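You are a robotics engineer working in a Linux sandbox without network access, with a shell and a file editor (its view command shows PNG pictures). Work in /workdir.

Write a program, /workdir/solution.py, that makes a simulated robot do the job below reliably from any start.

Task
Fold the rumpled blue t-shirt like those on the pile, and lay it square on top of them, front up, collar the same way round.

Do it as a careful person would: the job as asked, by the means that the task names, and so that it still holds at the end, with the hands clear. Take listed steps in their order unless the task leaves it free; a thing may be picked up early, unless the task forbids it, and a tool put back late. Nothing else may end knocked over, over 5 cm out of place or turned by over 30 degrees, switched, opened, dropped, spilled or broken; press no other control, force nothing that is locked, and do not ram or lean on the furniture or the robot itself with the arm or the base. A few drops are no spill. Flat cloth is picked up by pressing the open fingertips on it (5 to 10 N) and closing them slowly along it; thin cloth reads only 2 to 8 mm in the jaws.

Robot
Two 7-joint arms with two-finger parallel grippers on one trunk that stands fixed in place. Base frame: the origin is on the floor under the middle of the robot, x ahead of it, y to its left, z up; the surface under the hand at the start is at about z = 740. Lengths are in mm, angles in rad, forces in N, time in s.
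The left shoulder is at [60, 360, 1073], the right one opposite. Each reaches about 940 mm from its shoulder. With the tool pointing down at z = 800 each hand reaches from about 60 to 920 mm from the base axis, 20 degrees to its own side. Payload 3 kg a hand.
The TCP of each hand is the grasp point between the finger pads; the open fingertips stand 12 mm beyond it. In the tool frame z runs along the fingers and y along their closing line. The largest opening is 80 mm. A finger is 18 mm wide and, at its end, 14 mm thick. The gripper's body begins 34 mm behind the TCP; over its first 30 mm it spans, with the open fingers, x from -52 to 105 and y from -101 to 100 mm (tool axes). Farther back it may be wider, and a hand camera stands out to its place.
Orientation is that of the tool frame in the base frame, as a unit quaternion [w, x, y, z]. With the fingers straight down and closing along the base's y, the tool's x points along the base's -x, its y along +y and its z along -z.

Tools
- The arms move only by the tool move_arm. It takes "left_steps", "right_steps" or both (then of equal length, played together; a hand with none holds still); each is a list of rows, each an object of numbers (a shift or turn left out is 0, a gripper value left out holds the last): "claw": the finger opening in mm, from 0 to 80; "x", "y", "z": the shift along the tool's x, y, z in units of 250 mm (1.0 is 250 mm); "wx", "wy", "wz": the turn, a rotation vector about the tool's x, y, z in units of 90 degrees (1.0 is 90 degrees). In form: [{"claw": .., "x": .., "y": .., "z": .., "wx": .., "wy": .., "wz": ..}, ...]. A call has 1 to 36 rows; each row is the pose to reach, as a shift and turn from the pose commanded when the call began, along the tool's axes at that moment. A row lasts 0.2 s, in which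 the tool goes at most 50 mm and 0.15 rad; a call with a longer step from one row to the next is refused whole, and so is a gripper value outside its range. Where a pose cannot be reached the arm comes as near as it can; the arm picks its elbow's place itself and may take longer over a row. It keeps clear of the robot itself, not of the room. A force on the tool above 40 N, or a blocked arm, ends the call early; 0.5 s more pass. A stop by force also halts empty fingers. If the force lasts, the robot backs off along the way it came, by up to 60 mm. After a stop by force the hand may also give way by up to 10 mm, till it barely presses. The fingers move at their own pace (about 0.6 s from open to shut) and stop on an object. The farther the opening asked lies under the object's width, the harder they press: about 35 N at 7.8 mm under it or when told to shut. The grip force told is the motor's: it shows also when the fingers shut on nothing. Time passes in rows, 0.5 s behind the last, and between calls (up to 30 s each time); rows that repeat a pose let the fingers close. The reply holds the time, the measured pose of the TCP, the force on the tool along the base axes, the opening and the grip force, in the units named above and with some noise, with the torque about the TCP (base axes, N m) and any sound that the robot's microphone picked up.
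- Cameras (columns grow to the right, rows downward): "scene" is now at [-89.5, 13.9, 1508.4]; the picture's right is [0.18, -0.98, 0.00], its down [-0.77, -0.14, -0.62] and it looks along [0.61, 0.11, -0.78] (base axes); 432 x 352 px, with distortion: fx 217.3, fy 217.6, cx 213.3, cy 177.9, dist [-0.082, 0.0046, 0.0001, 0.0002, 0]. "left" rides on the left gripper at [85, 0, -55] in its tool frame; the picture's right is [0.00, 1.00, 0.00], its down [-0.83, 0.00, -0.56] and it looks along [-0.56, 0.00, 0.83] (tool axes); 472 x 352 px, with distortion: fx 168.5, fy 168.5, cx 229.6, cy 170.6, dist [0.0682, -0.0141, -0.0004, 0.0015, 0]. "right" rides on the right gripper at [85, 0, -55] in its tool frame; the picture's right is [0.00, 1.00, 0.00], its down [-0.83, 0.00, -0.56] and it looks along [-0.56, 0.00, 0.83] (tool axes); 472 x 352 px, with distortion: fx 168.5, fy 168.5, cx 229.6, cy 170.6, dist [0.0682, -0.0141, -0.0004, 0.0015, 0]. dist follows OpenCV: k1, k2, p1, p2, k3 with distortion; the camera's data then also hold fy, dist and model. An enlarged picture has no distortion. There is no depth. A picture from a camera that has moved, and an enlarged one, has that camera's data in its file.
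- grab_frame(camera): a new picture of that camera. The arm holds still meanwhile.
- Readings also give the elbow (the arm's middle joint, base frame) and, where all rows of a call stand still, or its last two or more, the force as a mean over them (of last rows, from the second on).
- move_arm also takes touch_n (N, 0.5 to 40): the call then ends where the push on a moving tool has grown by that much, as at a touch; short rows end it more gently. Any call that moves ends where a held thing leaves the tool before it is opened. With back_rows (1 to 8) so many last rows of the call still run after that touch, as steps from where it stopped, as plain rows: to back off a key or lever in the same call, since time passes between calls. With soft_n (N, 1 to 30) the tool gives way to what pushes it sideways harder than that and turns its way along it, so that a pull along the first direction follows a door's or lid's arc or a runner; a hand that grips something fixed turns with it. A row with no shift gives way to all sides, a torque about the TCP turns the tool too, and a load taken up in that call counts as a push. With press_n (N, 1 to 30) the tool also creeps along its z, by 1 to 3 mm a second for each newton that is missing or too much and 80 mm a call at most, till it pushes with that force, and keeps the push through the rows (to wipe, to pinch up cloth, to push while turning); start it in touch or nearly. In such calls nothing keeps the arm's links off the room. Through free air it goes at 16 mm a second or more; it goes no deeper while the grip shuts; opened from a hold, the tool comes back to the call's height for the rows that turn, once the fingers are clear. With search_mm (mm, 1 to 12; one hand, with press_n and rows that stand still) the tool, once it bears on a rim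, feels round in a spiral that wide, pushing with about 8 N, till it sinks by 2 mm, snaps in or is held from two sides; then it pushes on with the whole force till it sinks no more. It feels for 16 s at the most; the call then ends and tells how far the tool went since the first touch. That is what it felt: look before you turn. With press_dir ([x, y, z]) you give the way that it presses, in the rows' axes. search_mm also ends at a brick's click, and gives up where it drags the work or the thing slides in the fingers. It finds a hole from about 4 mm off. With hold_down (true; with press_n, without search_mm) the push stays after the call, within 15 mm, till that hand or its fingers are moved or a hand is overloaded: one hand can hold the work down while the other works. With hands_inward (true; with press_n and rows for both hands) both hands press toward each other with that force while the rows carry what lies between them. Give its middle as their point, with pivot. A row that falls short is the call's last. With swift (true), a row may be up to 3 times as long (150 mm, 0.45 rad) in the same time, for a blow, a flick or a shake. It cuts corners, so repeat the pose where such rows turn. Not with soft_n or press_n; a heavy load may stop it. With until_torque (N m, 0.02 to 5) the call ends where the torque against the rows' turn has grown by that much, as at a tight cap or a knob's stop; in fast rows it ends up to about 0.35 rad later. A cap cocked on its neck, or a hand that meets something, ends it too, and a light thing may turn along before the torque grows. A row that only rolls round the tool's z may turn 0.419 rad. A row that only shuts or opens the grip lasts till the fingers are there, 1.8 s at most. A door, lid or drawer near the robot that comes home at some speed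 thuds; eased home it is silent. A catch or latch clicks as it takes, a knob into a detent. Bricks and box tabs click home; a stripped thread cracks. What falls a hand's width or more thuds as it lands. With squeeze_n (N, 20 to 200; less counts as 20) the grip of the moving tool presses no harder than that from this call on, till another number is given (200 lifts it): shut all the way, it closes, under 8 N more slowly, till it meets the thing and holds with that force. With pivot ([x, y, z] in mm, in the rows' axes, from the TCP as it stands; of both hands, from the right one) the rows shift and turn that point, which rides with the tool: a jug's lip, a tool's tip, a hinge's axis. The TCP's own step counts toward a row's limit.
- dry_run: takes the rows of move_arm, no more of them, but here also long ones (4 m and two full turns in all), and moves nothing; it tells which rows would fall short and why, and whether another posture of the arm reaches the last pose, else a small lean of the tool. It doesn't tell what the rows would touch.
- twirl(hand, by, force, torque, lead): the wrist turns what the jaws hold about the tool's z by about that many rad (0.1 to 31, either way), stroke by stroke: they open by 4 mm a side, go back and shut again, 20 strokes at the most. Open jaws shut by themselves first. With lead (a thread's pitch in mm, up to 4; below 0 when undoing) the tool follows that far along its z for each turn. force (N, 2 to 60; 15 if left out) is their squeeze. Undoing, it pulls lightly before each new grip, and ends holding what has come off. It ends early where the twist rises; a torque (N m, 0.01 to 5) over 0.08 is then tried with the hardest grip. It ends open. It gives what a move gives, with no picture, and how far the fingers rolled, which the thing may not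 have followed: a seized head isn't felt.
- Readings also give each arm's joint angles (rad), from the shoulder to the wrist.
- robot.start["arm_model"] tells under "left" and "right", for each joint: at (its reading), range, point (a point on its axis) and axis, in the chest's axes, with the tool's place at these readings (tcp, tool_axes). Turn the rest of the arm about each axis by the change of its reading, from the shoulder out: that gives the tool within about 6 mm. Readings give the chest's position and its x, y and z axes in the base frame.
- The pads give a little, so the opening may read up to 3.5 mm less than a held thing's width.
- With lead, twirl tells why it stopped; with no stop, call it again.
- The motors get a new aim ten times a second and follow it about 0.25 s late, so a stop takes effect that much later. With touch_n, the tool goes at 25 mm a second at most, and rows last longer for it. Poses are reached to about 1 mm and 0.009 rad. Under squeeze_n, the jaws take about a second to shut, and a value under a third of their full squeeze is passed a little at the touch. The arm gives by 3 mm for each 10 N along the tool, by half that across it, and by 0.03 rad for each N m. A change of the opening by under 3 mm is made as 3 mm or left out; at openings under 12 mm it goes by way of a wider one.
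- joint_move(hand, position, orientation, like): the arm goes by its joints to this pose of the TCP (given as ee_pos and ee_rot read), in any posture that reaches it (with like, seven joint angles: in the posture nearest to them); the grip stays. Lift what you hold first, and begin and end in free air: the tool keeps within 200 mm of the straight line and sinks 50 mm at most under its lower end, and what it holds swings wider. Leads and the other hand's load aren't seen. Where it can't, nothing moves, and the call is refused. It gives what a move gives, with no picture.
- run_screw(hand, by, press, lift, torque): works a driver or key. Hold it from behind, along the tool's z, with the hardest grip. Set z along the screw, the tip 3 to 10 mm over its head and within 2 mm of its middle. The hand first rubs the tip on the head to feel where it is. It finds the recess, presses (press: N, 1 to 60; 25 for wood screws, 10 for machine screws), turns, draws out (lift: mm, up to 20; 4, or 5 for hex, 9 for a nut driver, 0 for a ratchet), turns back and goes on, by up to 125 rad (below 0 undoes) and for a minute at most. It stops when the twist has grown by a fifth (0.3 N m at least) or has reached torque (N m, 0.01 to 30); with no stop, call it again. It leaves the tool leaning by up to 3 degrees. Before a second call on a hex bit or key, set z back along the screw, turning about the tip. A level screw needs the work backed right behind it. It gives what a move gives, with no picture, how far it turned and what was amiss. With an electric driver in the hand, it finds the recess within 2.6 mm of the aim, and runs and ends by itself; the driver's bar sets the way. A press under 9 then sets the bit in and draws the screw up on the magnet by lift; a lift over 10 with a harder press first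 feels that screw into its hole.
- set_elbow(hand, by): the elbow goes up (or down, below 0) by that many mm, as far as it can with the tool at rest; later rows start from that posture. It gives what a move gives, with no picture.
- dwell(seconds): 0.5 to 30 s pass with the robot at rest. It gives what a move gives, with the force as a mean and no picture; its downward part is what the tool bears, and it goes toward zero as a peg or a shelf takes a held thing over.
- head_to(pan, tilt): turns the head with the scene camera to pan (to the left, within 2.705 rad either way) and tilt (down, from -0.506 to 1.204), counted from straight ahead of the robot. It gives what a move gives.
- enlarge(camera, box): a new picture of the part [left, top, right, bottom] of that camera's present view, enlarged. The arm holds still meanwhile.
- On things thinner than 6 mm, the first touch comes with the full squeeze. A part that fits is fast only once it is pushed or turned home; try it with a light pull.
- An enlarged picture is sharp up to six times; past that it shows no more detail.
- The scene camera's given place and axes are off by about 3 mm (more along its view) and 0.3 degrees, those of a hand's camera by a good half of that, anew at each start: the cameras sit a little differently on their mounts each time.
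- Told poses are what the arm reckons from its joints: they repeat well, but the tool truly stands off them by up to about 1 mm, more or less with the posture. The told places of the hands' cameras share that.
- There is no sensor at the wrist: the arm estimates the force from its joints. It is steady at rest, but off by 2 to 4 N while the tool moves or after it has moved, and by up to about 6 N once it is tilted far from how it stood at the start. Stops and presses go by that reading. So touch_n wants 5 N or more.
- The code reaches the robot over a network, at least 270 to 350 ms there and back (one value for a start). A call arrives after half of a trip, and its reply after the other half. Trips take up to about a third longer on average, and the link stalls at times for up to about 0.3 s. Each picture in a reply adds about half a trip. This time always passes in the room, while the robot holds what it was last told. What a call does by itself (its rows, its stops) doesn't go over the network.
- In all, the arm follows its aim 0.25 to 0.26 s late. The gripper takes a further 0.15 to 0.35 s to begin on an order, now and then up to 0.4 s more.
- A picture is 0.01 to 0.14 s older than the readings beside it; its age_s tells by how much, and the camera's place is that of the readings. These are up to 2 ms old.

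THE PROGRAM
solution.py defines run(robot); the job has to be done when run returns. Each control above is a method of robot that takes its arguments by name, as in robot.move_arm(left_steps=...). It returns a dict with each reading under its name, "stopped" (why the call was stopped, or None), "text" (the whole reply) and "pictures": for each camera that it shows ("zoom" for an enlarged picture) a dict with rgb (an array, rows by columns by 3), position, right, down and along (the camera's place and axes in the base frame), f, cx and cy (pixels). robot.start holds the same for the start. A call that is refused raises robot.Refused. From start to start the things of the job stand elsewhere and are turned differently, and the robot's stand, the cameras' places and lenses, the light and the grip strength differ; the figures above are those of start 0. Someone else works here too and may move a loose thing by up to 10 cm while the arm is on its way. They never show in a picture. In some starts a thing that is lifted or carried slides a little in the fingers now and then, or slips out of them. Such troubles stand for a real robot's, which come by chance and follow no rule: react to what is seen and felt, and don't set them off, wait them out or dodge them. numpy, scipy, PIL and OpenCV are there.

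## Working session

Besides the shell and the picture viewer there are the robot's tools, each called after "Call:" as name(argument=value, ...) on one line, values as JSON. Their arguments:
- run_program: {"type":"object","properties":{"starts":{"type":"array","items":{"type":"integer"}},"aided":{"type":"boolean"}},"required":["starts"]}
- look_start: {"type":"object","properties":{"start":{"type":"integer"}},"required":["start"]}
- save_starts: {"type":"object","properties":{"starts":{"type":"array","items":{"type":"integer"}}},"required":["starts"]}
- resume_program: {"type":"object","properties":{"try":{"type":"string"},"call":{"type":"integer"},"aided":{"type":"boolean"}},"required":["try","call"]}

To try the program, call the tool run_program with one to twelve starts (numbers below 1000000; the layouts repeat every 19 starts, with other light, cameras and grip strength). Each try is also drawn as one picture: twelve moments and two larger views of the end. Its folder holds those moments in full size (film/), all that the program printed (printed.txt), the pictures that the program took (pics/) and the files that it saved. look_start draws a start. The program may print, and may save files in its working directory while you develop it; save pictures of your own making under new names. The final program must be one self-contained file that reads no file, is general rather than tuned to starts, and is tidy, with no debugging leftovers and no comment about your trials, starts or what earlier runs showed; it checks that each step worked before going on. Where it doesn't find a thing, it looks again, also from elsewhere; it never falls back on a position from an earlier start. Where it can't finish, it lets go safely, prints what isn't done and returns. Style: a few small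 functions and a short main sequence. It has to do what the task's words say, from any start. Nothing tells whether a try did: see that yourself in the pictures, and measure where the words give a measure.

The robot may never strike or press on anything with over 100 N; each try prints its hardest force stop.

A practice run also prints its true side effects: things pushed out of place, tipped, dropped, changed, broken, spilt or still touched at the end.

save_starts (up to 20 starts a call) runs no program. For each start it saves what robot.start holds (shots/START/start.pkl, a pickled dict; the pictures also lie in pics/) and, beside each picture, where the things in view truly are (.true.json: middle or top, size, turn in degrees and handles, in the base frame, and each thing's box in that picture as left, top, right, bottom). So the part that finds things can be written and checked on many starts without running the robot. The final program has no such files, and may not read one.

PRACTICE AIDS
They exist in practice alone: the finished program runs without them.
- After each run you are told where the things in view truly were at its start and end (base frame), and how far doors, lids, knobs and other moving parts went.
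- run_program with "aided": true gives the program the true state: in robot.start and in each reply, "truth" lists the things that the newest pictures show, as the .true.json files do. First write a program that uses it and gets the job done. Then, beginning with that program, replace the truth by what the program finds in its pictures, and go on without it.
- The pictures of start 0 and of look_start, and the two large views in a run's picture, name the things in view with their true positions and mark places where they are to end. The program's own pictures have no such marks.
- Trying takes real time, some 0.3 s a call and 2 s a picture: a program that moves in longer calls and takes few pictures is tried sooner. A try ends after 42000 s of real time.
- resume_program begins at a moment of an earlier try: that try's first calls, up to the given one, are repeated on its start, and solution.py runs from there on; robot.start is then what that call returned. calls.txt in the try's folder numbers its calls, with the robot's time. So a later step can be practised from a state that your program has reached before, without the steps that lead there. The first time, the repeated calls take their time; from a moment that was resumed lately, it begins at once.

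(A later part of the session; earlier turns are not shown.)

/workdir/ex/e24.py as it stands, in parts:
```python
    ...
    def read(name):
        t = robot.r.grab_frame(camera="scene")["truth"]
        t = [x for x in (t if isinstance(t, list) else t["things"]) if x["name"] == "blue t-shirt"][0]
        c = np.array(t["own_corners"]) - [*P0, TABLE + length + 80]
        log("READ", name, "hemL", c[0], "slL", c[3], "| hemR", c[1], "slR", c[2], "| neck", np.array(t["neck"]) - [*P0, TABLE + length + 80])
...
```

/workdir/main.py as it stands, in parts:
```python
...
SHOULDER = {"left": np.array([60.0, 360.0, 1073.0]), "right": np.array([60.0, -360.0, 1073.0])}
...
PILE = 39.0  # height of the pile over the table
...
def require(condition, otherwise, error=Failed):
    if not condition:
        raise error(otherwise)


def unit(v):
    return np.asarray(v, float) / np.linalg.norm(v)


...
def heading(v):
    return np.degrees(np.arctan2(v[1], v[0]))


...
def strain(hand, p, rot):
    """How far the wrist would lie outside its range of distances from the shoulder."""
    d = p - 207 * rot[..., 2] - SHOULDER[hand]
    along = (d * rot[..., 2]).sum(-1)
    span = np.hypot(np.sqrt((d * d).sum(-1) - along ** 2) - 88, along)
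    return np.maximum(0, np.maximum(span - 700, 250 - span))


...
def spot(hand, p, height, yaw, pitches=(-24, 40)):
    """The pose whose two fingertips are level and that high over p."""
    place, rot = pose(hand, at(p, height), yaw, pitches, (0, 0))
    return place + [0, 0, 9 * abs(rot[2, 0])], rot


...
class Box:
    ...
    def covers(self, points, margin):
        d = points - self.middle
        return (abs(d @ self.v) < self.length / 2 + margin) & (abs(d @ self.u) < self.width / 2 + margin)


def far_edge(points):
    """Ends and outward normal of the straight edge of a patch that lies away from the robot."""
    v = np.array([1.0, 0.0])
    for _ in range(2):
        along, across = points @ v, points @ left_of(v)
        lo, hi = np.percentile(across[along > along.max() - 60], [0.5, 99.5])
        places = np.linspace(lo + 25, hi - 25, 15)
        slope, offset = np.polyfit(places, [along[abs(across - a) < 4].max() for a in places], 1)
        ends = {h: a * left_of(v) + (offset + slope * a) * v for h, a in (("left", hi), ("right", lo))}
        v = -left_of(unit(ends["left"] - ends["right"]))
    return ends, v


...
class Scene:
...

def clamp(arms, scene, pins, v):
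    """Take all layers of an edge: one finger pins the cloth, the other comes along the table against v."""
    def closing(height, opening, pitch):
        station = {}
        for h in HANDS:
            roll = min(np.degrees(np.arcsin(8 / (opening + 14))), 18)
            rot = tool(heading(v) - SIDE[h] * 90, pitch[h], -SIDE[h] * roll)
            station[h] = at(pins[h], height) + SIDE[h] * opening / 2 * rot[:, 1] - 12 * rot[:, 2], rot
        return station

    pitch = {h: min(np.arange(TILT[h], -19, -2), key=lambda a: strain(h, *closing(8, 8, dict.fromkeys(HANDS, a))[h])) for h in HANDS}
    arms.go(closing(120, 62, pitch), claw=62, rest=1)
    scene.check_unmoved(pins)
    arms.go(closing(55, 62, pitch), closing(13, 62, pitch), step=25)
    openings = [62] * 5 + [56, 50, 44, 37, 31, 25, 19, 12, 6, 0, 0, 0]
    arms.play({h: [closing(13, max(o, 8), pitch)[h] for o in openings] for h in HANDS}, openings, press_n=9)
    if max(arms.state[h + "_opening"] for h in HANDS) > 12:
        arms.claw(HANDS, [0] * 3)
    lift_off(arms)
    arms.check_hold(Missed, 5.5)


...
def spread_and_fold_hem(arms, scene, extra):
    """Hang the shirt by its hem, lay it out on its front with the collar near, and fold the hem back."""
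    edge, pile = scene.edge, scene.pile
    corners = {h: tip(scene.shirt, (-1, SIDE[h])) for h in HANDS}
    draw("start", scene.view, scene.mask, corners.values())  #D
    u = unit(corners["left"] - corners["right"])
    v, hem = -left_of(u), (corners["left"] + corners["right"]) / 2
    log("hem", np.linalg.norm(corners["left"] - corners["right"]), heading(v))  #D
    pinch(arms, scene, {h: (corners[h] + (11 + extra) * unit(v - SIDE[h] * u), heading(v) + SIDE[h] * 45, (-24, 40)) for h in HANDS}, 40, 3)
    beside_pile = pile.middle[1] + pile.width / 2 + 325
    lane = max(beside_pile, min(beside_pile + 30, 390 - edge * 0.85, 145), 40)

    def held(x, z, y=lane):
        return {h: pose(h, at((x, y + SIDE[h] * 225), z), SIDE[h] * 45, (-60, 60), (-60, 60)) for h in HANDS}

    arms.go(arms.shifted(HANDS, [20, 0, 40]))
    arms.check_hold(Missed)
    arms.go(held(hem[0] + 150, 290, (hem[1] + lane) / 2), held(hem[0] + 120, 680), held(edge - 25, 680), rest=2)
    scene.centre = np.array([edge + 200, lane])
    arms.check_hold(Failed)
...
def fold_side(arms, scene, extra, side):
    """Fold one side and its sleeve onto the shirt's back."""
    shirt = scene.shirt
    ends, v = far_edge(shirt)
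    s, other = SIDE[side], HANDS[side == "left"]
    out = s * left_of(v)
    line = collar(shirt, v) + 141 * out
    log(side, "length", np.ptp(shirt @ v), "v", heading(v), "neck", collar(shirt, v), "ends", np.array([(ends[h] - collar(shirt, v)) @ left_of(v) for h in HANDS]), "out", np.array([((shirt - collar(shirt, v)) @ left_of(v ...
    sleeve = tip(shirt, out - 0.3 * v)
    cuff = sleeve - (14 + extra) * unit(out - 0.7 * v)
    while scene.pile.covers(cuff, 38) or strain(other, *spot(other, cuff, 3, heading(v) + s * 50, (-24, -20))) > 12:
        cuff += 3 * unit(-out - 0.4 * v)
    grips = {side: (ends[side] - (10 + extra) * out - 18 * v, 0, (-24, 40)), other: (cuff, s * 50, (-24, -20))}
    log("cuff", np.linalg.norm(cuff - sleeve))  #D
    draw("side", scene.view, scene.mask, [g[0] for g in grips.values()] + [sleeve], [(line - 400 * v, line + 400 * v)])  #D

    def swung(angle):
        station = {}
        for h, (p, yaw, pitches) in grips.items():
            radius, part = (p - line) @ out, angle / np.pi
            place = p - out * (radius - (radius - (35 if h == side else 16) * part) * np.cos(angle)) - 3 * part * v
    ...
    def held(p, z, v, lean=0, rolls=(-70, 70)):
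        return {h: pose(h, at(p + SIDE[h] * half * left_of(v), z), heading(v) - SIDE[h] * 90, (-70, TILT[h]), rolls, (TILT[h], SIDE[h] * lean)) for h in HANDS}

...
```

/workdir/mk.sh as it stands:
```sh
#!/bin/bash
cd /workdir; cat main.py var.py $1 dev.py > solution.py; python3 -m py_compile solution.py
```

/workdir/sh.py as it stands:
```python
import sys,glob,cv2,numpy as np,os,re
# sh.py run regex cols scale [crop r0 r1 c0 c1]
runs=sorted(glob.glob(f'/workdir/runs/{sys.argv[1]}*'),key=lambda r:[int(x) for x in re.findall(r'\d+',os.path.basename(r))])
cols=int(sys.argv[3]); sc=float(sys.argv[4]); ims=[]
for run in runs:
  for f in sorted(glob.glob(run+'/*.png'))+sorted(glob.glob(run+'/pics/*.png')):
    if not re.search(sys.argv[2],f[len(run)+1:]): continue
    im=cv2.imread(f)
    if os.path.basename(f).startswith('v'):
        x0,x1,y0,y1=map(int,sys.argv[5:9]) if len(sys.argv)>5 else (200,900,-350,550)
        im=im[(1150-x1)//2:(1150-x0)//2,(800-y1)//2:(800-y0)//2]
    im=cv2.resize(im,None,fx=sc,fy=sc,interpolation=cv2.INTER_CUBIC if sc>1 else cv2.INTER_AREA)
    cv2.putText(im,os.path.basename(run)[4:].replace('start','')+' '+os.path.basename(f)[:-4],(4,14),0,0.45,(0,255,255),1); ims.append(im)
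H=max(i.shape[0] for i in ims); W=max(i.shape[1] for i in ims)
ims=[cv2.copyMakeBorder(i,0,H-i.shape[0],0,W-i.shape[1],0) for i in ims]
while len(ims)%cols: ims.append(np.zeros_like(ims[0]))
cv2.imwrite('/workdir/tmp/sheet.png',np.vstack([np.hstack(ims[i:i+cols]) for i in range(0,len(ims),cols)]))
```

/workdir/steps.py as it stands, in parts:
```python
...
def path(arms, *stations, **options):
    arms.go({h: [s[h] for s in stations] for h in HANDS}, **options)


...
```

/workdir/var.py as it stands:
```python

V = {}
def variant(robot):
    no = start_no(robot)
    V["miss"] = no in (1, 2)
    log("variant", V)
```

```bash
cd /workdir && python3 - <<'EOF'
s=open('main.py').read()
def rep(a,b):
    global s
    assert s.count(a)==1,a
    s=s.replace(a,b)
rep('''    beside_pile = pile.middle[1] + pile.width / 2 + 325
    lane = max(beside_pile, min(beside_pile + 30, 390 - edge * 0.85, 145), 40)
''','''    lane = max(pile.middle[1] + pile.width / 2 + 330, 70)
''')
rep('[along[abs(across - a) < 4].max() for a in places]','[along[abs(across - a) < 4].max(initial=along.min()) for a in places]')
rep('''def unit(v):''','''def first_along(p, direction, good, otherwise):
    """The first good point within 60 mm on the way from p."""
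    found = next(filter(good, (p + d * unit(direction) for d in range(0, 61, 2))), None)
    require(found is not None, otherwise)
    return found


def unit(v):''')
rep('''    cuff = sleeve - (14 + extra) * unit(out - 0.7 * v)
    while scene.pile.covers(cuff, 38) or strain(other, *spot(other, cuff, 3, heading(v) + s * 50, (-24, -20))) > 12:
        cuff += 3 * unit(-out - 0.4 * v)
''','''
    def free(p):
        return not scene.pile.covers(p, 38) and strain(other, *spot(other, p, 3, heading(v) + s * 50, (-24, -20))) < 12

    cuff = first_along(sleeve - (14 + extra) * unit(out - 0.7 * v), -out - 0.4 * v, free, "the sleeve is out of reach")
''')
rep('''    clamp(arms, scene, pins, v)
    lift = held(grip - 15 * v, 70, v, -20), held(grip - 110 * v, 250, v, -10), held(np.array([520, grip[1] - 40]), length + 90, v)
    pile, v, hang = scene.pile, scene.pile.v, PILE + length + 20
    far, near = pile.middle + 169 * v + 1 * pile.u, pile.middle - 133 * v + 3 * pile.u
    while strain("left", *held(far, hang, v)["left"]) > 16:
        far += 2 * unit(SHOULDER["left"][:2] - far)
''','''    pile, hang = scene.pile, PILE + length + 20
    far, near = pile.middle + 169 * pile.v + pile.u, pile.middle - 133 * pile.v + 3 * pile.u
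    far = first_along(far, SHOULDER["left"][:2] - far, lambda p: strain("left", *held(p, hang, pile.v)["left"]) < 16, "the pile is out of reach")
    clamp(arms, scene, pins, v)
    lift = held(grip - 15 * v, 70, v, -20), held(grip - 110 * v, 250, v, -10), held(np.array([520, grip[1] - 40]), length + 90, v)
    v = pile.v
''')
open('main.py','w').write(s)
EOF
./mk.sh && grep -h "^length" runs/02[789]*/log.txt | awk '{print $6,$7}' | sort | uniq -c | sort -k2 | head -8; python3 - <<'EOF'
import sys; sys.path.insert(0,'/workdir')
import solution as S, pickle, numpy as np
print('ok')
EOF
```

```text
      1 [148.1, 25.2]
      1 [152.6, 18.0]
      1 [155.0, 27.7]
      1 [156.1, 25.5]
      1 [157.5, 23.7]
      1 [160.8, 10.1]
      1 [160.8, 10.4]
      1 [160.8, 12.0]
ok
```

Call:
run_program(starts=[1,2,62,43,13,10,15,32,0,6,14,12], aided=true)

```text
start 1: the program ran to its end; ended at 273 s after 135 calls; force stops 0; side effects: none; picture: runs/030_start1/film.png
truly, at the start (base frame, mm): blue t-shirt middle [539.0, 136.0, 751.0], its own corners (two of the hem, then the upper outer ends) [[289.0, 362.0, 742.0], [300.0, -79.0, 741.0], [681.0, -120.0, 762.0], [679.0, 371.0, 741.0]], the middle of its top edge [697.0, 125.0, 742.0], 55% lying open; folded blue t-shirt middle [474.0, -334.0, 769.0], turned -89.0 degrees; folded blue t-shirt middle [491.0, -329.0, 749.0], turned -91.0 degrees
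truly, at the end (base frame, mm): blue t-shirt middle [462.0, -339.0, 791.0], its own corners (two of the hem, then the upper outer ends) [[504.0, -236.0, 781.0], [529.0, -394.0, 781.0], [501.0, -363.0, 780.0], [458.0, -189.0, 771.0]], the middle of its top edge [662.0, -369.0, 778.0], 29% lying open; folded blue t-shirt middle [474.0, -334.0, 769.0], turned -89.0 degrees; folded blue t-shirt middle [491.0, -329.0, 749.0], turned -91.0 degrees
The shirt lies folded on the pile.

start 2: the program ran to its end; ended at 210 s after 105 calls; force stops 0; side effects: none; picture: runs/030_start2/film.png
truly, at the start (base frame, mm): blue t-shirt middle [676.0, 109.0, 751.0], its own corners (two of the hem, then the upper outer ends) [[417.0, 324.0, 742.0], [448.0, -117.0, 741.0], [830.0, -140.0, 763.0], [806.0, 349.0, 741.0]], the middle of its top edge [835.0, 104.0, 742.0], 56% lying open; folded blue t-shirt middle [574.0, -384.0, 769.0], turned -89.0 degrees; folded blue t-shirt middle [591.0, -379.0, 749.0], turned -91.0 degrees
truly, at the end (base frame, mm): blue t-shirt middle [566.0, -338.0, 791.0], its own corners (two of the hem, then the upper outer ends) [[509.0, -302.0, 781.0], [618.0, -445.0, 785.0], [605.0, -404.0, 780.0], [480.0, -225.0, 747.0]], the middle of its top edge [730.0, -388.0, 781.0], 26% lying open; folded blue t-shirt middle [574.0, -384.0, 769.0], turned -89.0 degrees; folded blue t-shirt middle [591.0, -379.0, 749.0], turned -91.0 degrees
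Not done: lay it on the pile; make it smooth and square. Stopped because the shirt did not come to lie on the pile.

start 62: the program ran to its end; ended at 235 s after 108 calls; force stops 0; side effects: none; picture: runs/030_start62/film.png
truly, at the start (base frame, mm): blue t-shirt middle [536.0, 43.0, 751.0], its own corners (two of the hem, then the upper outer ends) [[287.0, 271.0, 742.0], [296.0, -171.0, 741.0], [677.0, -214.0, 763.0], [678.0, 277.0, 741.0]], the middle of its top edge [694.0, 31.0, 742.0], 56% lying open; folded blue t-shirt middle [474.0, -434.0, 769.0], turned -89.0 degrees; folded blue t-shirt middle [491.0, -429.0, 749.0], turned -91.0 degrees
truly, at the end (base frame, mm): blue t-shirt middle [458.0, -428.0, 792.0], its own corners (two of the hem, then the upper outer ends) [[493.0, -393.0, 795.0], [517.0, -452.0, 781.0], [498.0, -505.0, 780.0], [477.0, -389.0, 780.0]], the middle of its top edge [662.0, -420.0, 778.0], 28% lying open; folded blue t-shirt middle [474.0, -434.0, 769.0], turned -89.0 degrees; folded blue t-shirt middle [491.0, -429.0, 749.0], turned -91.0 degrees
The shirt lies folded on the pile.

start 43: the program ran to its end; ended at 239 s after 108 calls; force stops 0; side effects: none; picture: runs/030_start43/film.png
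truly, at the start (base frame, mm): blue t-shirt middle [536.0, 43.0, 751.0], its own corners (two of the hem, then the upper outer ends) [[287.0, 271.0, 742.0], [296.0, -171.0, 741.0], [677.0, -214.0, 763.0], [678.0, 277.0, 741.0]], the middle of its top edge [694.0, 31.0, 742.0], 56% lying open; folded blue t-shirt middle [474.0, -434.0, 769.0], turned -89.0 degrees; folded blue t-shirt middle [491.0, -429.0, 749.0], turned -91.0 degrees
truly, at the end (base frame, mm): blue t-shirt middle [457.0, -429.0, 792.0], its own corners (two of the hem, then the upper outer ends) [[507.0, -394.0, 793.0], [538.0, -500.0, 798.0], [520.0, -466.0, 780.0], [514.0, -335.0, 780.0]], the middle of its top edge [656.0, -427.0, 781.0], 29% lying open; folded blue t-shirt middle [474.0, -434.0, 769.0], turned -89.0 degrees; folded blue t-shirt middle [491.0, -429.0, 749.0], turned -91.0 degrees
The shirt lies folded on the pile.

start 13: the program ran to its end; ended at 222 s after 109 calls; force stops 0; side effects: none; picture: runs/030_start13/film.png
truly, at the start (base frame, mm): blue t-shirt middle [622.0, -20.0, 751.0], its own corners (two of the hem, then the upper outer ends) [[361.0, 193.0, 742.0], [395.0, -247.0, 741.0], [778.0, -268.0, 763.0], [750.0, 222.0, 741.0]], the middle of its top edge [781.0, -23.0, 742.0], 56% lying open; folded blue t-shirt middle [524.0, -484.0, 769.0], turned -89.0 degrees; folded blue t-shirt middle [541.0, -479.0, 749.0], turned -91.0 degrees
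truly, at the end (base frame, mm): blue t-shirt middle [493.0, -474.0, 792.0], its own corners (two of the hem, then the upper outer ends) [[552.0, -428.0, 781.0], [565.0, -517.0, 781.0], [521.0, -530.0, 780.0], [541.0, -442.0, 780.0]], the middle of its top edge [681.0, -460.0, 781.0], 28% lying open; folded blue t-shirt middle [524.0, -484.0, 769.0], turned -89.0 degrees; folded blue t-shirt middle [541.0, -479.0, 749.0], turned -91.0 degrees
The shirt lies folded on the pile.

start 10: the program ran to its end; ended at 236 s after 108 calls; force stops 0; side effects: none; picture: runs/030_start10/film.png
truly, at the start (base frame, mm): blue t-shirt middle [682.0, 78.0, 751.0], its own corners (two of the hem, then the upper outer ends) [[424.0, 295.0, 742.0], [452.0, -146.0, 741.0], [834.0, -173.0, 762.0], [814.0, 317.0, 741.0]], the middle of its top edge [841.0, 72.0, 742.0], 56% lying open; folded blue t-shirt middle [574.0, -384.0, 769.0], turned -89.0 degrees; folded blue t-shirt middle [591.0, -379.0, 749.0], turned -91.0 degrees
truly, at the end (base frame, mm): blue t-shirt middle [558.0, -383.0, 791.0], its own corners (two of the hem, then the upper outer ends) [[636.0, -335.0, 781.0], [655.0, -433.0, 785.0], [594.0, -401.0, 783.0], [580.0, -340.0, 785.0]], the middle of its top edge [757.0, -375.0, 781.0], 30% lying open; folded blue t-shirt middle [574.0, -384.0, 769.0], turned -89.0 degrees; folded blue t-shirt middle [591.0, -379.0, 749.0], turned -91.0 degrees
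The shirt lies folded on the pile.

start 15: the program ran to its end; ended at 226 s after 111 calls; force stops 0; side effects: none; picture: runs/030_start15/film.png
truly, at the start (base frame, mm): blue t-shirt middle [610.0, 40.0, 751.0], its own corners (two of the hem, then the upper outer ends) [[360.0, 267.0, 742.0], [371.0, -174.0, 741.0], [752.0, -216.0, 763.0], [751.0, 274.0, 741.0]], the middle of its top edge [768.0, 29.0, 742.0], 56% lying open; folded blue t-shirt middle [524.0, -434.0, 769.0], turned -89.0 degrees; folded blue t-shirt middle [541.0, -429.0, 749.0], turned -91.0 degrees
truly, at the end (base frame, mm): blue t-shirt middle [499.0, -433.0, 791.0], its own corners (two of the hem, then the upper outer ends) [[577.0, -401.0, 781.0], [593.0, -487.0, 792.0], [556.0, -508.0, 780.0], [541.0, -416.0, 784.0]], the middle of its top edge [691.0, -427.0, 781.0], 29% lying open; folded blue t-shirt middle [524.0, -434.0, 769.0], turned -89.0 degrees; folded blue t-shirt middle [541.0, -429.0, 749.0], turned -91.0 degrees
The shirt lies folded on the pile.

start 32: the program ran to its end; ended at 231 s after 109 calls; force stops 0; side effects: none; picture: runs/030_start32/film.png
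truly, at the start (base frame, mm): blue t-shirt middle [622.0, -20.0, 751.0], its own corners (two of the hem, then the upper outer ends) [[361.0, 193.0, 742.0], [395.0, -247.0, 741.0], [778.0, -268.0, 763.0], [750.0, 222.0, 741.0]], the middle of its top edge [781.0, -23.0, 742.0], 56% lying open; folded blue t-shirt middle [524.0, -484.0, 769.0], turned -89.0 degrees; folded blue t-shirt middle [541.0, -479.0, 749.0], turned -91.0 degrees
truly, at the end (base frame, mm): blue t-shirt middle [503.0, -476.0, 792.0], its own corners (two of the hem, then the upper outer ends) [[570.0, -442.0, 781.0], [593.0, -523.0, 781.0], [527.0, -530.0, 780.0], [521.0, -404.0, 780.0]], the middle of its top edge [684.0, -474.0, 783.0], 28% lying open; folded blue t-shirt middle [524.0, -484.0, 769.0], turned -89.0 degrees; folded blue t-shirt middle [541.0, -479.0, 749.0], turned -91.0 degrees
The shirt lies folded on the pile.

start 0: the program ran to its end; ended at 223 s after 108 calls; force stops 0; side effects: none; picture: runs/030_start0/film.png
truly, at the start (base frame, mm): blue t-shirt middle [578.0, 74.0, 751.0], its own corners (two of the hem, then the upper outer ends) [[332.0, 305.0, 742.0], [336.0, -136.0, 741.0], [716.0, -185.0, 762.0], [723.0, 306.0, 741.0]], the middle of its top edge [736.0, 60.0, 742.0], 56% lying open; folded blue t-shirt middle [524.0, -384.0, 769.0], turned -89.0 degrees; folded blue t-shirt middle [541.0, -379.0, 749.0], turned -91.0 degrees
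truly, at the end (base frame, mm): blue t-shirt middle [513.0, -387.0, 792.0], its own corners (two of the hem, then the upper outer ends) [[547.0, -356.0, 784.0], [596.0, -445.0, 785.0], [561.0, -411.0, 780.0], [531.0, -342.0, 780.0]], the middle of its top edge [713.0, -381.0, 777.0], 29% lying open; folded blue t-shirt middle [524.0, -384.0, 769.0], turned -89.0 degrees; folded blue t-shirt middle [541.0, -379.0, 749.0], turned -91.0 degrees
The shirt lies folded on the pile.

start 6: the program ran to its end; ended at 227 s after 109 calls; force stops 0; side effects: none; picture: runs/030_start6/film.png
truly, at the start (base frame, mm): blue t-shirt middle [554.0, 107.0, 751.0], its own corners (two of the hem, then the upper outer ends) [[278.0, 300.0, 742.0], [345.0, -136.0, 741.0], [728.0, -129.0, 763.0], [664.0, 358.0, 741.0]], the middle of its top edge [713.0, 116.0, 742.0], 56% lying open; folded blue t-shirt middle [474.0, -384.0, 769.0], turned -89.0 degrees; folded blue t-shirt middle [491.0, -379.0, 749.0], turned -91.0 degrees
truly, at the end (base frame, mm): blue t-shirt middle [449.0, -380.0, 792.0], its own corners (two of the hem, then the upper outer ends) [[486.0, -326.0, 794.0], [532.0, -433.0, 781.0], [482.0, -481.0, 780.0], [502.0, -373.0, 780.0]], the middle of its top edge [647.0, -367.0, 781.0], 29% lying open; folded blue t-shirt middle [474.0, -384.0, 769.0], turned -89.0 degrees; folded blue t-shirt middle [491.0, -379.0, 749.0], turned -91.0 degrees
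The shirt lies folded on the pile.

start 14: the program ran to its end; ended at 218 s after 110 calls; force stops 0; side effects: none; picture: runs/030_start14/film.png
truly, at the start (base frame, mm): blue t-shirt middle [550.0, 163.0, 751.0], its own corners (two of the hem, then the upper outer ends) [[289.0, 377.0, 742.0], [323.0, -63.0, 741.0], [705.0, -85.0, 763.0], [679.0, 405.0, 741.0]], the middle of its top edge [709.0, 160.0, 742.0], 55% lying open; folded blue t-shirt middle [474.0, -334.0, 769.0], turned -89.0 degrees; folded blue t-shirt middle [491.0, -329.0, 749.0], turned -91.0 degrees
truly, at the end (base frame, mm): blue t-shirt middle [436.0, -328.0, 792.0], its own corners (two of the hem, then the upper outer ends) [[465.0, -254.0, 781.0], [542.0, -398.0, 800.0], [520.0, -426.0, 780.0], [430.0, -280.0, 787.0]], the middle of its top edge [622.0, -315.0, 781.0], 28% lying open; folded blue t-shirt middle [474.0, -334.0, 769.0], turned -89.0 degrees; folded blue t-shirt middle [491.0, -329.0, 749.0], turned -91.0 degrees
The shirt lies folded on the pile.

start 12: the program ran to its end; ended at 290 s after 125 calls; force stops 0; side effects: none; picture: runs/030_start12/film.png
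truly, at the start (base frame, mm): blue t-shirt middle [573.0, -21.0, 751.0], its own corners (two of the hem, then the upper outer ends) [[324.0, 207.0, 742.0], [333.0, -235.0, 741.0], [714.0, -278.0, 762.0], [714.0, 213.0, 741.0]], the middle of its top edge [731.0, -33.0, 742.0], 56% lying open; folded blue t-shirt middle [474.0, -484.0, 769.0], turned -89.0 degrees; folded blue t-shirt middle [491.0, -479.0, 749.0], turned -91.0 degrees
truly, at the end (base frame, mm): blue t-shirt middle [452.0, -486.0, 791.0], its own corners (two of the hem, then the upper outer ends) [[509.0, -461.0, 781.0], [539.0, -563.0, 785.0], [492.0, -511.0, 784.0], [498.0, -468.0, 780.0]], the middle of its top edge [647.0, -477.0, 781.0], 29% lying open; folded blue t-shirt middle [474.0, -484.0, 769.0], turned -89.0 degrees; folded blue t-shirt middle [491.0, -479.0, 749.0], turned -91.0 degrees
The shirt lies folded on the pile.
```

```bash
cd /workdir && python3 sum.py 030 && python3 relief.py 030 3 0.75 | cut -c1-160; grep -h "cuff" runs/030*/log.txt | paste -s
```

```text
0: miss:False P 376 289 272 edges [[144,143,143,140,138],[-140,-145,-143,-142,-138]] o6.8/7.1 skew -0.0 far [168.9,5.0] done [6.1, -3.3] 370.2 302.5 done [6.0, -2.3] 370.2 300.8 
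     necks [535,51,810][712,-384,787][733,-384,788][718,-384,787][724,-384,787][719,-384,787][714,-382,777][713,-381,777] sleeves [561,-411,780][531,-342,780] top_z: 816
1: miss:True !!MISSED test !!MISSED test P 376 300 279 edges [[153,147,146,145,135],[-143,-145,-150,-149,-147]] o6.7/6.7 skew 6.3 far [169.0,4.0] done [7.9, 6.0] 371.7 329.7 done [8.5, 7.1] 368.2 323.8 
     necks [544,83,808][665,-367,787][673,-368,788][664,-368,787][669,-368,787][662,-370,778][662,-369,778] sleeves [501,-363,780][458,-189,771] top_z: 823
2: miss:True !!MISSED test !!MISSED test P 386 312 292 edges [[158,162,162,164,158],[-142,-144,-146,-144,-140]] o6.2/6.8 skew -8.3 far [169.0,4.0] done [2.6, 45.7] 350.0 392.0 !!<run_path>.Failed: the shirt did not come to lie on the pile 
     necks [512,76,825][753,-391,797][747,-391,797][759,-391,797][752,-391,797][758,-391,797][730,-388,781] sleeves [605,-404,780][480,-225,747] top_z: 838
6: miss:False P 380 292 276 edges [[139,138,139,138,133],[-144,-148,-151,-152,-149]] o8.2/7.8 skew 8.4 far [169.0,4.0] done [3.3, 9.1] 382.0 298.0 done [2.4, 8.6] 376.5 297.1 
     necks [536,57,824][651,-371,801][671,-371,802][655,-371,801][667,-371,802][657,-371,801][648,-367,781][647,-367,781] sleeves [482,-481,780][502,-373,780] top_z: 819
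10: miss:False P 378 292 273 edges [[143,146,146,141,138],[-143,-143,-144,-141,-138]] o6.7/7.7 skew 1.0 far [169.0,4.0] done [9.5, 3.5] 372.8 309.0 done [10.0, 2.2] 371.4 310.1 
     necks [540,81,822][763,-372,800][755,-372,800][765,-372,800][759,-372,800][762,-372,800][756,-374,781][757,-375,781] sleeves [594,-401,783][580,-340,785] top_z: 814
12: miss:False P 381 292 276 edges [[144,142,141,137,133],[-148,-148,-151,-149,-145]] !!MISSED the left hand does not hold the cloth P 376 298 276 edges [[143,142,140,138,136],[-153,-152,-154,-152,-146]] o7.6/7.6 skew 5.7 far [169.0,2.3] done [4.4, -5.3] 371.1 305.5 done [4.4, -3.1] 371.2 305.9 
     necks [524,40,820][672,-480,799][656,-479,798][665,-480,798][660,-479,798][662,-479,798][646,-476,781][647,-477,781] sleeves [492,-511,784][498,-468,780] top_z: 812
13: miss:False P 376 292 272 edges [[145,147,147,144,142],[-139,-142,-144,-142,-135]] o6.2/8.5 skew -3.0 far [157.0,20.0] done [-7.1, 12.9] 360.4 300.2 done [-6.6, 9.2] 357.7 296.5 
     necks [535,31,827][691,-453,805][692,-453,806][685,-453,805][693,-453,806][686,-453,805][682,-460,781][681,-460,781] sleeves [521,-530,780][541,-442,780] top_z: 817
14: miss:False P 374 292 275 edges [[139,141,145,142,140],[-145,-147,-148,-144,-138]] o8.2/7.9 skew 0.1 far [169.0,4.0] done [-18.0, 3.6] 377.6 297.7 done [-17.2, 3.1] 381.4 296.0 
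     necks [532,101,821][654,-333,800][666,-333,801][655,-333,800][669,-333,801][621,-315,781][622,-315,781] sleeves [520,-426,780][430,-280,787] top_z: 816
15: miss:False P 374 291 267 edges [[142,141,143,142,139],[-147,-146,-144,-136,-131]] o6.9/7.5 skew -3.8 far [169.0,4.1] done [-3.1, 7.0] 374.0 304.0 done [-1.1, 3.0] 370.0 300.0 
     necks [544,22,823][719,-429,803][709,-428,803][714,-428,803][708,-429,803][713,-429,803][690,-427,781][691,-427,781] sleeves [556,-508,780][541,-416,784] top_z: 813
32: miss:False P 374 292 275 edges [[141,145,146,143,143],[-147,-148,-146,-143,-137]] o7.2/7.2 skew -2.6 far [155.8,21.6] done [0.8, 11.6] 365.2 299.0 done [-0.1, 8.2] 364.0 294.0 
     necks [537,41,819][709,-463,798][705,-463,798][708,-463,798][683,-471,783][684,-474,783] sleeves [527,-530,780][521,-404,780] top_z: 815
43: miss:False P 382 282 266 edges [[136,132,135,137,135],[-146,-142,-143,-139,-135]] o7.0/6.2 skew 0.3 far [168.9,5.1] done [9.0, -1.1] 372.6 290.9 done [7.1, 1.6] 370.0 290.0 
     necks [530,39,809][675,-430,787][667,-430,786][672,-430,786][669,-430,786][659,-429,781][656,-427,781] sleeves [520,-466,780][514,-335,780] top_z: 817
62: miss:False P 381 290 269 edges [[144,142,145,144,142],[-145,-142,-141,-137,-132]] o7.4/7.4 skew -4.2 far [169.0,4.1] done [8.0, 10.6] 371.8 303.2 done [7.1, 8.3] 372.3 299.9 
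     necks [524,27,808][662,-424,785][665,-424,785][668,-424,785][664,-421,777][662,-420,778] sleeves [498,-505,780][477,-389,780] top_z: 815
0 far-6 near-3 L+1 R+2 | h 23 sd 6.8 max 36 steep 3% | L 128 137 140 143 144 134 125 | R 139 141 144 142 144 141 133
1 far+7 near-7 L+17 R+12 | h 22 sd 7.2 max 38 steep 12% | L 105 129 153 156 141 106  97 | R 143 147 149 152 155 149 137
6 far+5 near-4 L+8 R-6 | h 23 sd 8.1 max 40 steep 9% | L 136 146 149 149 148 151 142 | R 134 137 136 133 133 131 124
10 far+5 near-11 L+9 R+3 | h 23 sd 6.8 max 35 steep 4% | L 131 137 145 148 151 148 142 | R 140 143 145 145 146 136 131
12 far-6 near-5 L+2 R+8 | h 21 sd 5.8 max 32 steep 4% | L 137 137 140 145 139 136 130 | R 134 140 145 148 151 148 142
13 far-23 near+6 L+13 R-2 | h 26 sd 7.8 max 40 steep 14% | L 137 143 149 155 155 152 131 | R 136 138 133 130 127 129 100
14 far-20 near+12 L+6 R-4 | h 22 sd 7.9 max 35 steep 10% | L 139 140 143 145 149 140 127 | R 128 137 137 139 139 133 121
15 far-7 near-2 L+9 R+1 | h 23 sd 6.1 max 34 steep 5% | L 132 137 147 152 149 144 125 | R 135 142 144 142 142 133 127
32 far-8 near-1 L+7 R-5 | h 22 sd 7.0 max 35 steep 6% | L 135 141 147 150 148 138 135 | R 134 137 138 138 132 131 123
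43 far+5 near-8 L+1 R-1 | h 23 sd 8.5 max 38 steep 11% | L 132 137 140 140 143 135 128 | R 135 132 132 138 138 142 138
62 far+1 near-7 L+9 R-4 | h 27 sd 8.1 max 40 steep 11% | L 133 140 148 151 151 145 146 | R 131 137 139 131 128 130 124
cuff 14.0	cuff 15.2	cuff 28.2	cuff 31.7	cuff 14.0	cuff 18.0	cuff 22.9	cuff 14.0	cuff 14.0	cuff 14.0	cuff 14.0	cuff 14.0	cuff 14.0	cuff 14.0	cuff 14.0	cuff 14.0	cuff 22.9	cuff 35.2	cuff 14.0	cuff 18.0	cuff 14.0	cuff 14.0	cuff 14.0	cuff 14.0	cuff 14.0	cuff 30.0	cuff 14.0	cuff 18.0
```

View /workdir/tmp/relief.png

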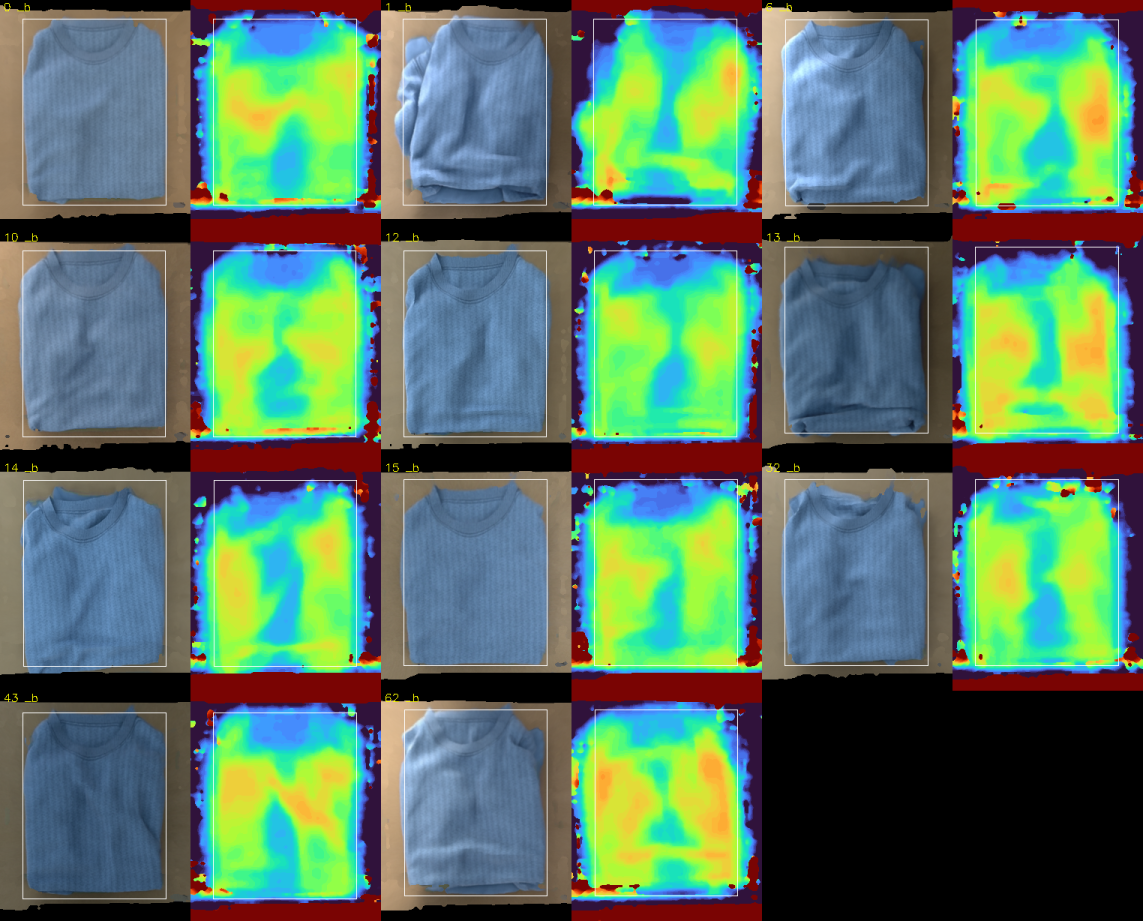

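```bash
cd /workdir && mkdir -p tmp/r && rm -rf runs/990* && python3 - <<'EOF'
import glob,cv2,numpy as np,os,re
ims=[]
for st in (1,2):
    run=f'runs/030_start{st}'
    print(sorted(os.path.basename(f) for f in glob.glob(run+'/*.png')))
    for f in sorted(glob.glob(run+'/v*side.png')+glob.glob(run+'/v*package.png')):
        im=cv2.imread(f); x0,x1,y0,y1=(230+100*(st==2),700+100*(st==2),-250,480)
        im=im[(1150-x1)//2:(1150-x0)//2,(800-y1)//2:(800-y0)//2].copy()
        cv2.putText(im,f'{st} '+os.path.basename(f),(4,14),0,0.45,(0,255,255),1); ims.append(im)
cv2.imwrite('tmp/sheet.png',np.vstack([np.hstack([ims[i] for i in r]) for r in ((0,1,2),(3,4,5),(6,7,8))]+[np.hstack([ims[9],ims[9]*0,ims[9]*0])]))
EOF
grep -v truth runs/030_start2/log.txt | cut -c1-200 | tail -50
```

```text
['film.png', 's095_hover.png', 's127_done.png', 'v005_start.png', 'v022_side.png', 'v035_side.png', 'v050_side.png', 'v063_side.png', 'v078_package.png', 'v080_pile.png', 'v103_pile.png', 'v126_pile.png']
['film.png', 's096_hover.png', 'v005_start.png', 'v023_side.png', 'v036_side.png', 'v051_side.png', 'v064_side.png', 'v079_package.png', 'v081_pile.png', 'v103_pile.png']
right length 386.0 v -0.2 neck [380.6, 111.4] ends [161.6, -242.4] out [171.5, 313.0]
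cuff 18.0
#65 move_arm t=127.0/2527 l[504,173,955] F1.2 o35.4 q[0.5,-0.1,-0.1,2.6,0.4,0.3,-0.9] r[741,-118,901] F2.5 o35.4 q[0.3,0.7,0.0,1.4,-0.0,1.0,0.3]
#66 move_arm t=130.1/2530 l[515,-183,864] F-0.2 o42.4 q[1.0,0.6,-0.2,1.8,0.2,0.3,-0.2] r[742,-118,863] F1.9 o42.4 q[0.3,0.8,0.0,1.4,-0.0,0.9,0.3]
wrong right 0 0
wrong left 0 0
#69 move_arm t=133.1/2543 l[514,-183,766] F0.2 o42.4 q[1.0,0.8,-0.1,1.8,0.3,0.2,-0.2] r[742,-118,764] F0.3 o42.4 q[0.3,1.0,0.0,1.4,-0.0,0.8,0.4]
#70 move_arm t=136.1/2647 l[517,-186,759] F6.8 o4.4 q[1.0,0.9,-0.1,1.7,0.3,0.2,-0.2] r[741,-117,757] F5.6 o4.9 q[0.3,1.0,0.0,1.4,-0.0,0.8,0.4]
#71 move_arm t=137.7/2722 l[517,-186,768] F-0.3 o4.2 q[1.0,0.9,-0.1,1.8,0.3,0.2,-0.2] r[741,-118,766] F1.7 o4.9 q[0.3,1.0,0.0,1.4,-0.0,0.8,0.4]
#72 move_arm t=142.3/2887 l[513,107,775] F1.2 o4.2 q[1.5,0.7,-0.8,2.3,0.5,0.3,1.2] r[738,22,774] F1.7 o4.9 q[0.5,1.2,0.0,1.0,-0.0,1.0,0.5]
#73 move_arm t=144.0/2948 l[512,107,775] F0.2 o35.1 q[1.5,0.7,-0.8,2.3,0.5,0.3,1.2] r[738,21,773] F1.4 o35.1 q[0.5,1.2,0.0,1.0,-0.0,1.0,0.5]
#74 move_arm t=145.6/2995 l[499,92,832] F1.4 o35.1 q[1.7,0.6,-1.0,2.3,0.4,0.5,1.3] r[738,22,833] F1.6 o35.1 q[0.5,1.1,0.0,1.0,-0.0,1.1,0.5]
#75 move_arm t=148.8/3008 l[498,297,952] F-0.4 o35.1 q[1.4,-0.4,-1.3,2.5,-0.6,0.8,0.6] r[738,-102,952] F1.0 o35.1 q[0.4,0.7,0.0,1.4,-0.0,1.1,0.4]
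#76 move_arm t=151.6/3010 l[624,300,1125] F1.1 o35.1 q[2.2,-0.5,-1.9,1.6,-0.4,1.6,0.4] r[624,-102,1125] F0.3 o35.1 q[0.3,0.4,0.1,1.4,0.1,1.6,0.4]
#77 joint_move t=156.0/3013 l[623,301,1125] F1.6 o35.1 q[0.1,0.2,-0.0,1.6,0.0,1.6,0.1] r[624,-102,1125] F0.0 o35.1 q[0.3,0.4,0.1,1.4,0.1,1.6,0.4]
package 386.0 312.0 292.0 edges [[158, 162, 162, 164, 158], [-142, -144, -146, -144, -140]]
#80 move_arm t=159.8/3017 l[624,300,1125] F0.6 o35.1 q[0.1,0.2,-0.0,1.6,0.0,1.6,0.1] r[645,-385,1126] F1.2 o35.1 q[0.1,0.3,-0.1,1.5,0.0,1.6,-0.1]
pile [568.4, -385.7] 1.0 360.8 284.6
#82 move_arm t=164.8/3021 l[756,225,869] F0.6 o62.1 q[-0.1,0.8,0.2,1.5,0.1,1.0,-1.5] r[755,11,868] F0.9 o61.9 q[0.2,1.0,0.3,1.0,0.1,1.1,-1.2]
wrong left 0 0
wrong right 0 0
#85 move_arm t=167.9/3061 l[754,225,761] F1.1 o62.1 q[-0.0,1.0,0.2,1.4,0.1,0.9,-1.6] r[754,11,761] F4.4 o61.9 q[0.3,1.3,0.3,0.9,0.1,1.0,-1.2]
#86 move_arm t=177.0/3404 l[732,223,760] F10.1 o7.0 q[-0.0,1.0,0.2,1.3,0.1,1.1,-1.5] r[730,14,760] F8.8 o7.0 q[0.3,1.4,0.3,0.6,0.1,1.3,-1.2]
#87 move_arm t=178.6/3469 l[730,223,766] F0.6 o6.2 q[-0.0,1.0,0.2,1.3,0.1,1.1,-1.5] r[729,13,768] F0.7 o6.8 q[0.3,1.4,0.3,0.7,0.1,1.3,-1.2]
length 339.7 skew -8.3 far [169.0, 4.0]
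#88 move_arm t=182.2/3609 l[520,186,1181] F-1.1 o6.2 q[-0.1,-0.3,0.3,2.1,0.4,1.3,-1.5] r[520,-30,1181] F2.3 o6.8 q[0.2,-0.1,0.4,1.9,0.2,1.2,-1.0]
#90 move_arm t=186.0/3734 l[661,-271,1187] F-0.6 o6.0 q[0.6,0.8,0.4,0.9,-0.3,0.7,-0.6] r[667,-492,1191] F1.2 o6.5 q[-0.2,0.1,-0.1,1.7,0.2,1.3,-1.9]
#91 move_arm t=187.8/3785 l[727,-267,1158] F1.1 o6.0 q[0.6,0.9,0.2,0.9,-0.5,0.2,-0.5] r[735,-490,1162] F1.2 o6.5 q[-0.2,0.2,-0.1,1.6,0.3,1.0,-2.0]
#97 move_arm t=195.8/4060 l[435,-275,812] F1.1 o6.0 q[0.7,0.9,0.4,1.6,-0.3,0.5,-0.4] r[440,-493,812] F4.1 o6.8 q[-0.3,0.2,-0.1,2.6,0.5,0.4,-2.4]
#98 move_arm t=197.6/4133 l[434,-275,812] F0.1 o23.9 q[0.7,0.9,0.4,1.6,-0.3,0.5,-0.4] r[439,-493,812] F2.4 o23.7 q[-0.3,0.2,-0.1,2.6,0.5,0.4,-2.4]
#99 move_arm t=199.5/4193 l[384,-276,811] F0.4 o24.2 q[0.7,0.8,0.4,1.7,-0.3,0.4,-0.3] r[387,-495,811] F2.5 o23.7 q[-0.3,0.1,-0.1,2.8,0.5,0.4,-2.4]
#100 move_arm t=202.1/4253 l[563,-272,1091] F-0.8 o24.2 q[0.6,0.8,0.5,1.0,-0.2,1.2,-0.6] r[567,-492,1093] F1.7 o23.7 q[-0.3,-0.1,-0.0,2.1,0.2,1.2,-2.0]
#101 move_arm t=205.6/4305 l[519,251,1125] F1.2 o24.2 q[0.1,-0.1,0.1,2.0,0.1,1.5,0.2] r[636,-386,1125] F0.5 o23.7 q[-0.1,0.2,0.1,1.6,-0.0,1.6,-0.0]
#102 move_arm t=206.9/4305 l[520,250,1125] F0.4 o24.2 q[0.1,-0.1,0.1,2.0,0.1,1.5,0.2] r[616,-386,1125] F0.8 o23.7 q[-0.1,0.2,0.1,1.7,-0.0,1.6,-0.0]
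done [2.6, 45.7] 350.0 392.0
Traceback (most recent call last):
  File "solution.py", line 535, in run
    attempt(to_do[0][1], arms, scene)
    ~~~~~~~^^^^^^^^^^^^^^^^^^^^^^^^^^
  File "solution.py", line 502, in attempt
    return step(arms, scene, extra)
  File "solution.py", line 468, in stack
    require(overhang(pile, scene.look_at_pile(45)) < 60, "the shirt did not come to lie on the pile")
    ~~~~~~~^^^^^^^^^^^^^^^^^^^^^^^^^^^^^^^^^^^^^^^^^^^^^^^^^^^^^^^^^^^^^^^^^^^^^^^^^^^^^^^^^^^^^^^^^^
  File "solution.py", line 36, in require
    raise error(otherwise)
<run_path>.Failed: the shirt did not come to lie on the pile

#104 move_arm t=209.1/4307 l[520,250,1125] F0.3 o35.1 q[0.1,-0.1,0.1,2.0,0.1,1.5,0.2] r[616,-386,1124] F0.7 o34.6 q[-0.1,0.2,0.1,1.7,-0.0,1.6,-0.0]
#105 move_arm t=210.2/4308 l[520,250,1125] F0.3 o35.1 q[0.1,-0.1,0.1,2.0,0.1,1.5,0.2] r[616,-386,1124] F0.8 o34.6 q[-0.1,0.2,0.1,1.7,-0.0,1.6,-0.0]
```

View /workdir/tmp/sheet.png

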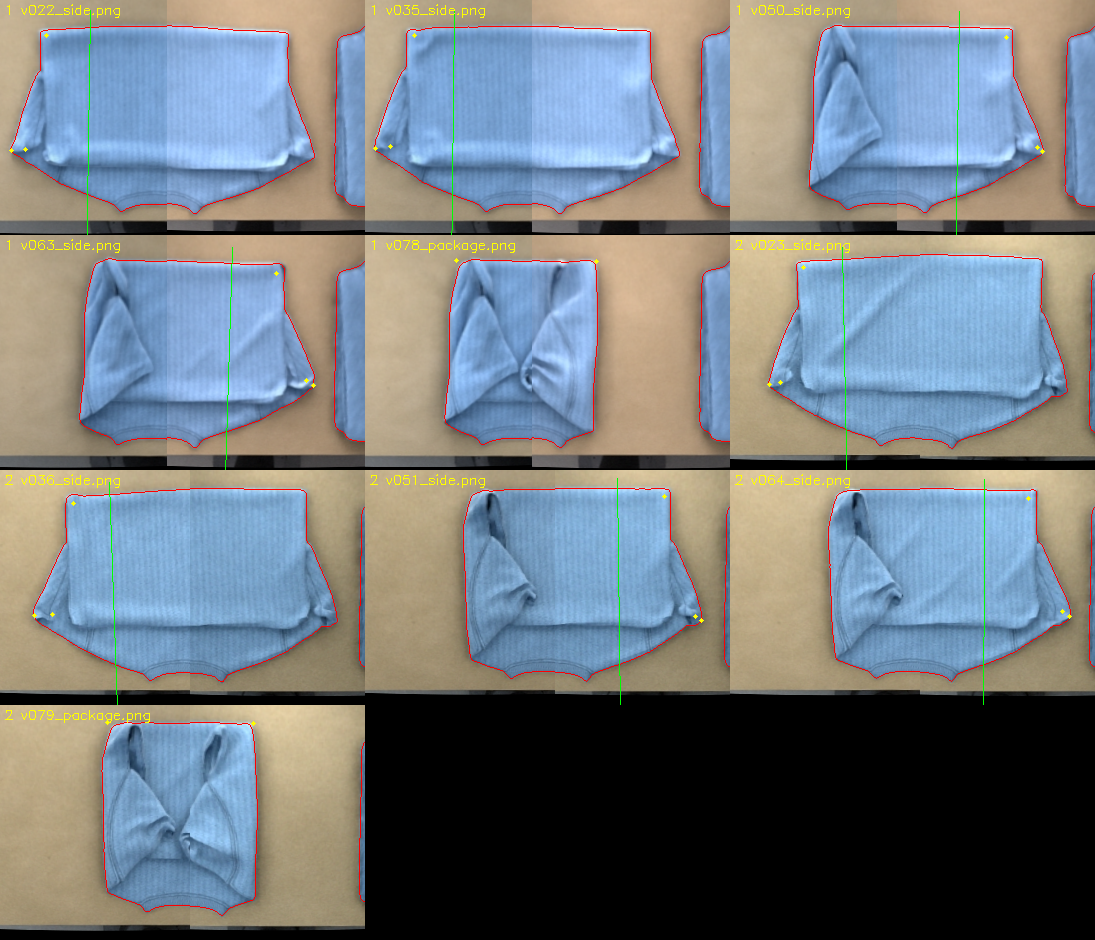

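```bash
cd /workdir && python3 sh.py 030 'hover' 6 0.5; python3 -c "
import cv2; print(cv2.imread('tmp/sheet.png').shape)"
```

```text
(348, 1296, 3)
```

View /workdir/tmp/sheet.png

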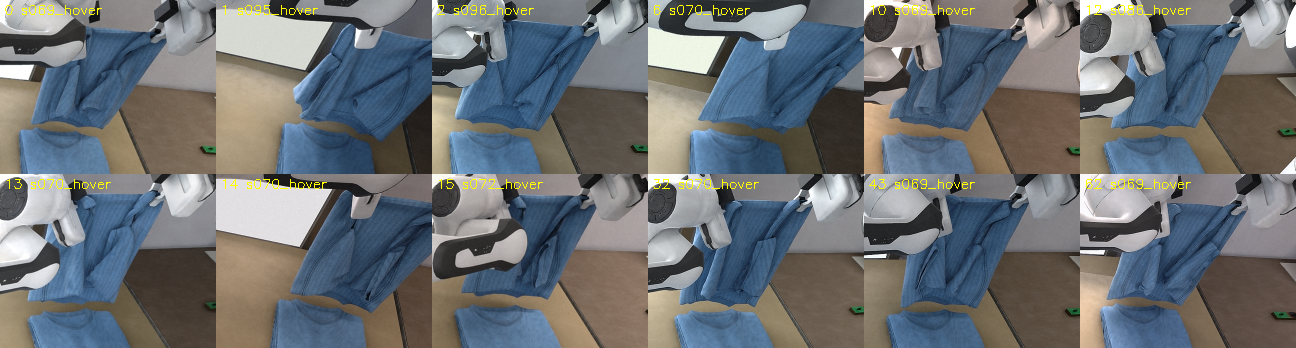

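```bash
cd /workdir && ls runs/030_start2/pics | tail -12; ls runs/030_start1/pics | tail -16; python3 - <<'EOF'
import glob,cv2,numpy as np,os,re
rows=[]
for st in (1,2,14):
    run=f'runs/030_start{st}'
    fs=sorted(glob.glob(run+'/pics/*.png'))
    z=[i for i,f in enumerate(fs) if 'zoom' in f][0]
    sel=[f for f in fs[z-5:z+2]]
    print([os.path.basename(f) for f in sel])
    ims=[cv2.imread(f) for f in (sel[0],sel[5],sel[6])]
    ims[0]=cv2.resize(ims[0][0:230,90:372],(432,352),interpolation=cv2.INTER_CUBIC)
    ims[2]=cv2.resize(ims[2][70:280,110:368],(432,352),interpolation=cv2.INTER_CUBIC)
    rows.append(np.hstack([cv2.resize(i,(432,352)) for i in ims]))
cv2.imwrite('tmp/sheet.png',np.vstack(rows))
EOF
```

```text
116_scene.json
116_scene.png
117_left.json
117_left.png
118_right.json
118_right.png
119_scene.json
119_scene.png
120_zoom.json
120_zoom.png
128_right.json
128_right.png
118_zoom.json
118_zoom.png
128_right.json
128_right.png
155_right.json
155_right.png
156_zoom.json
156_zoom.png
159_zoom.json
159_zoom.png
161_zoom.json
161_zoom.png
163_zoom.json
163_zoom.png
165_zoom.json
165_zoom.png
['111_scene.png', '114_scene.png', '115_left.png', '116_right.png', '117_scene.png', '118_zoom.png', '128_right.png']
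['113_scene.png', '116_scene.png', '117_left.png', '118_right.png', '119_scene.png', '120_zoom.png', '128_right.png']
['081_scene.png', '084_scene.png', '085_left.png', '086_right.png', '087_scene.png', '088_zoom.png', '098_right.png']
```

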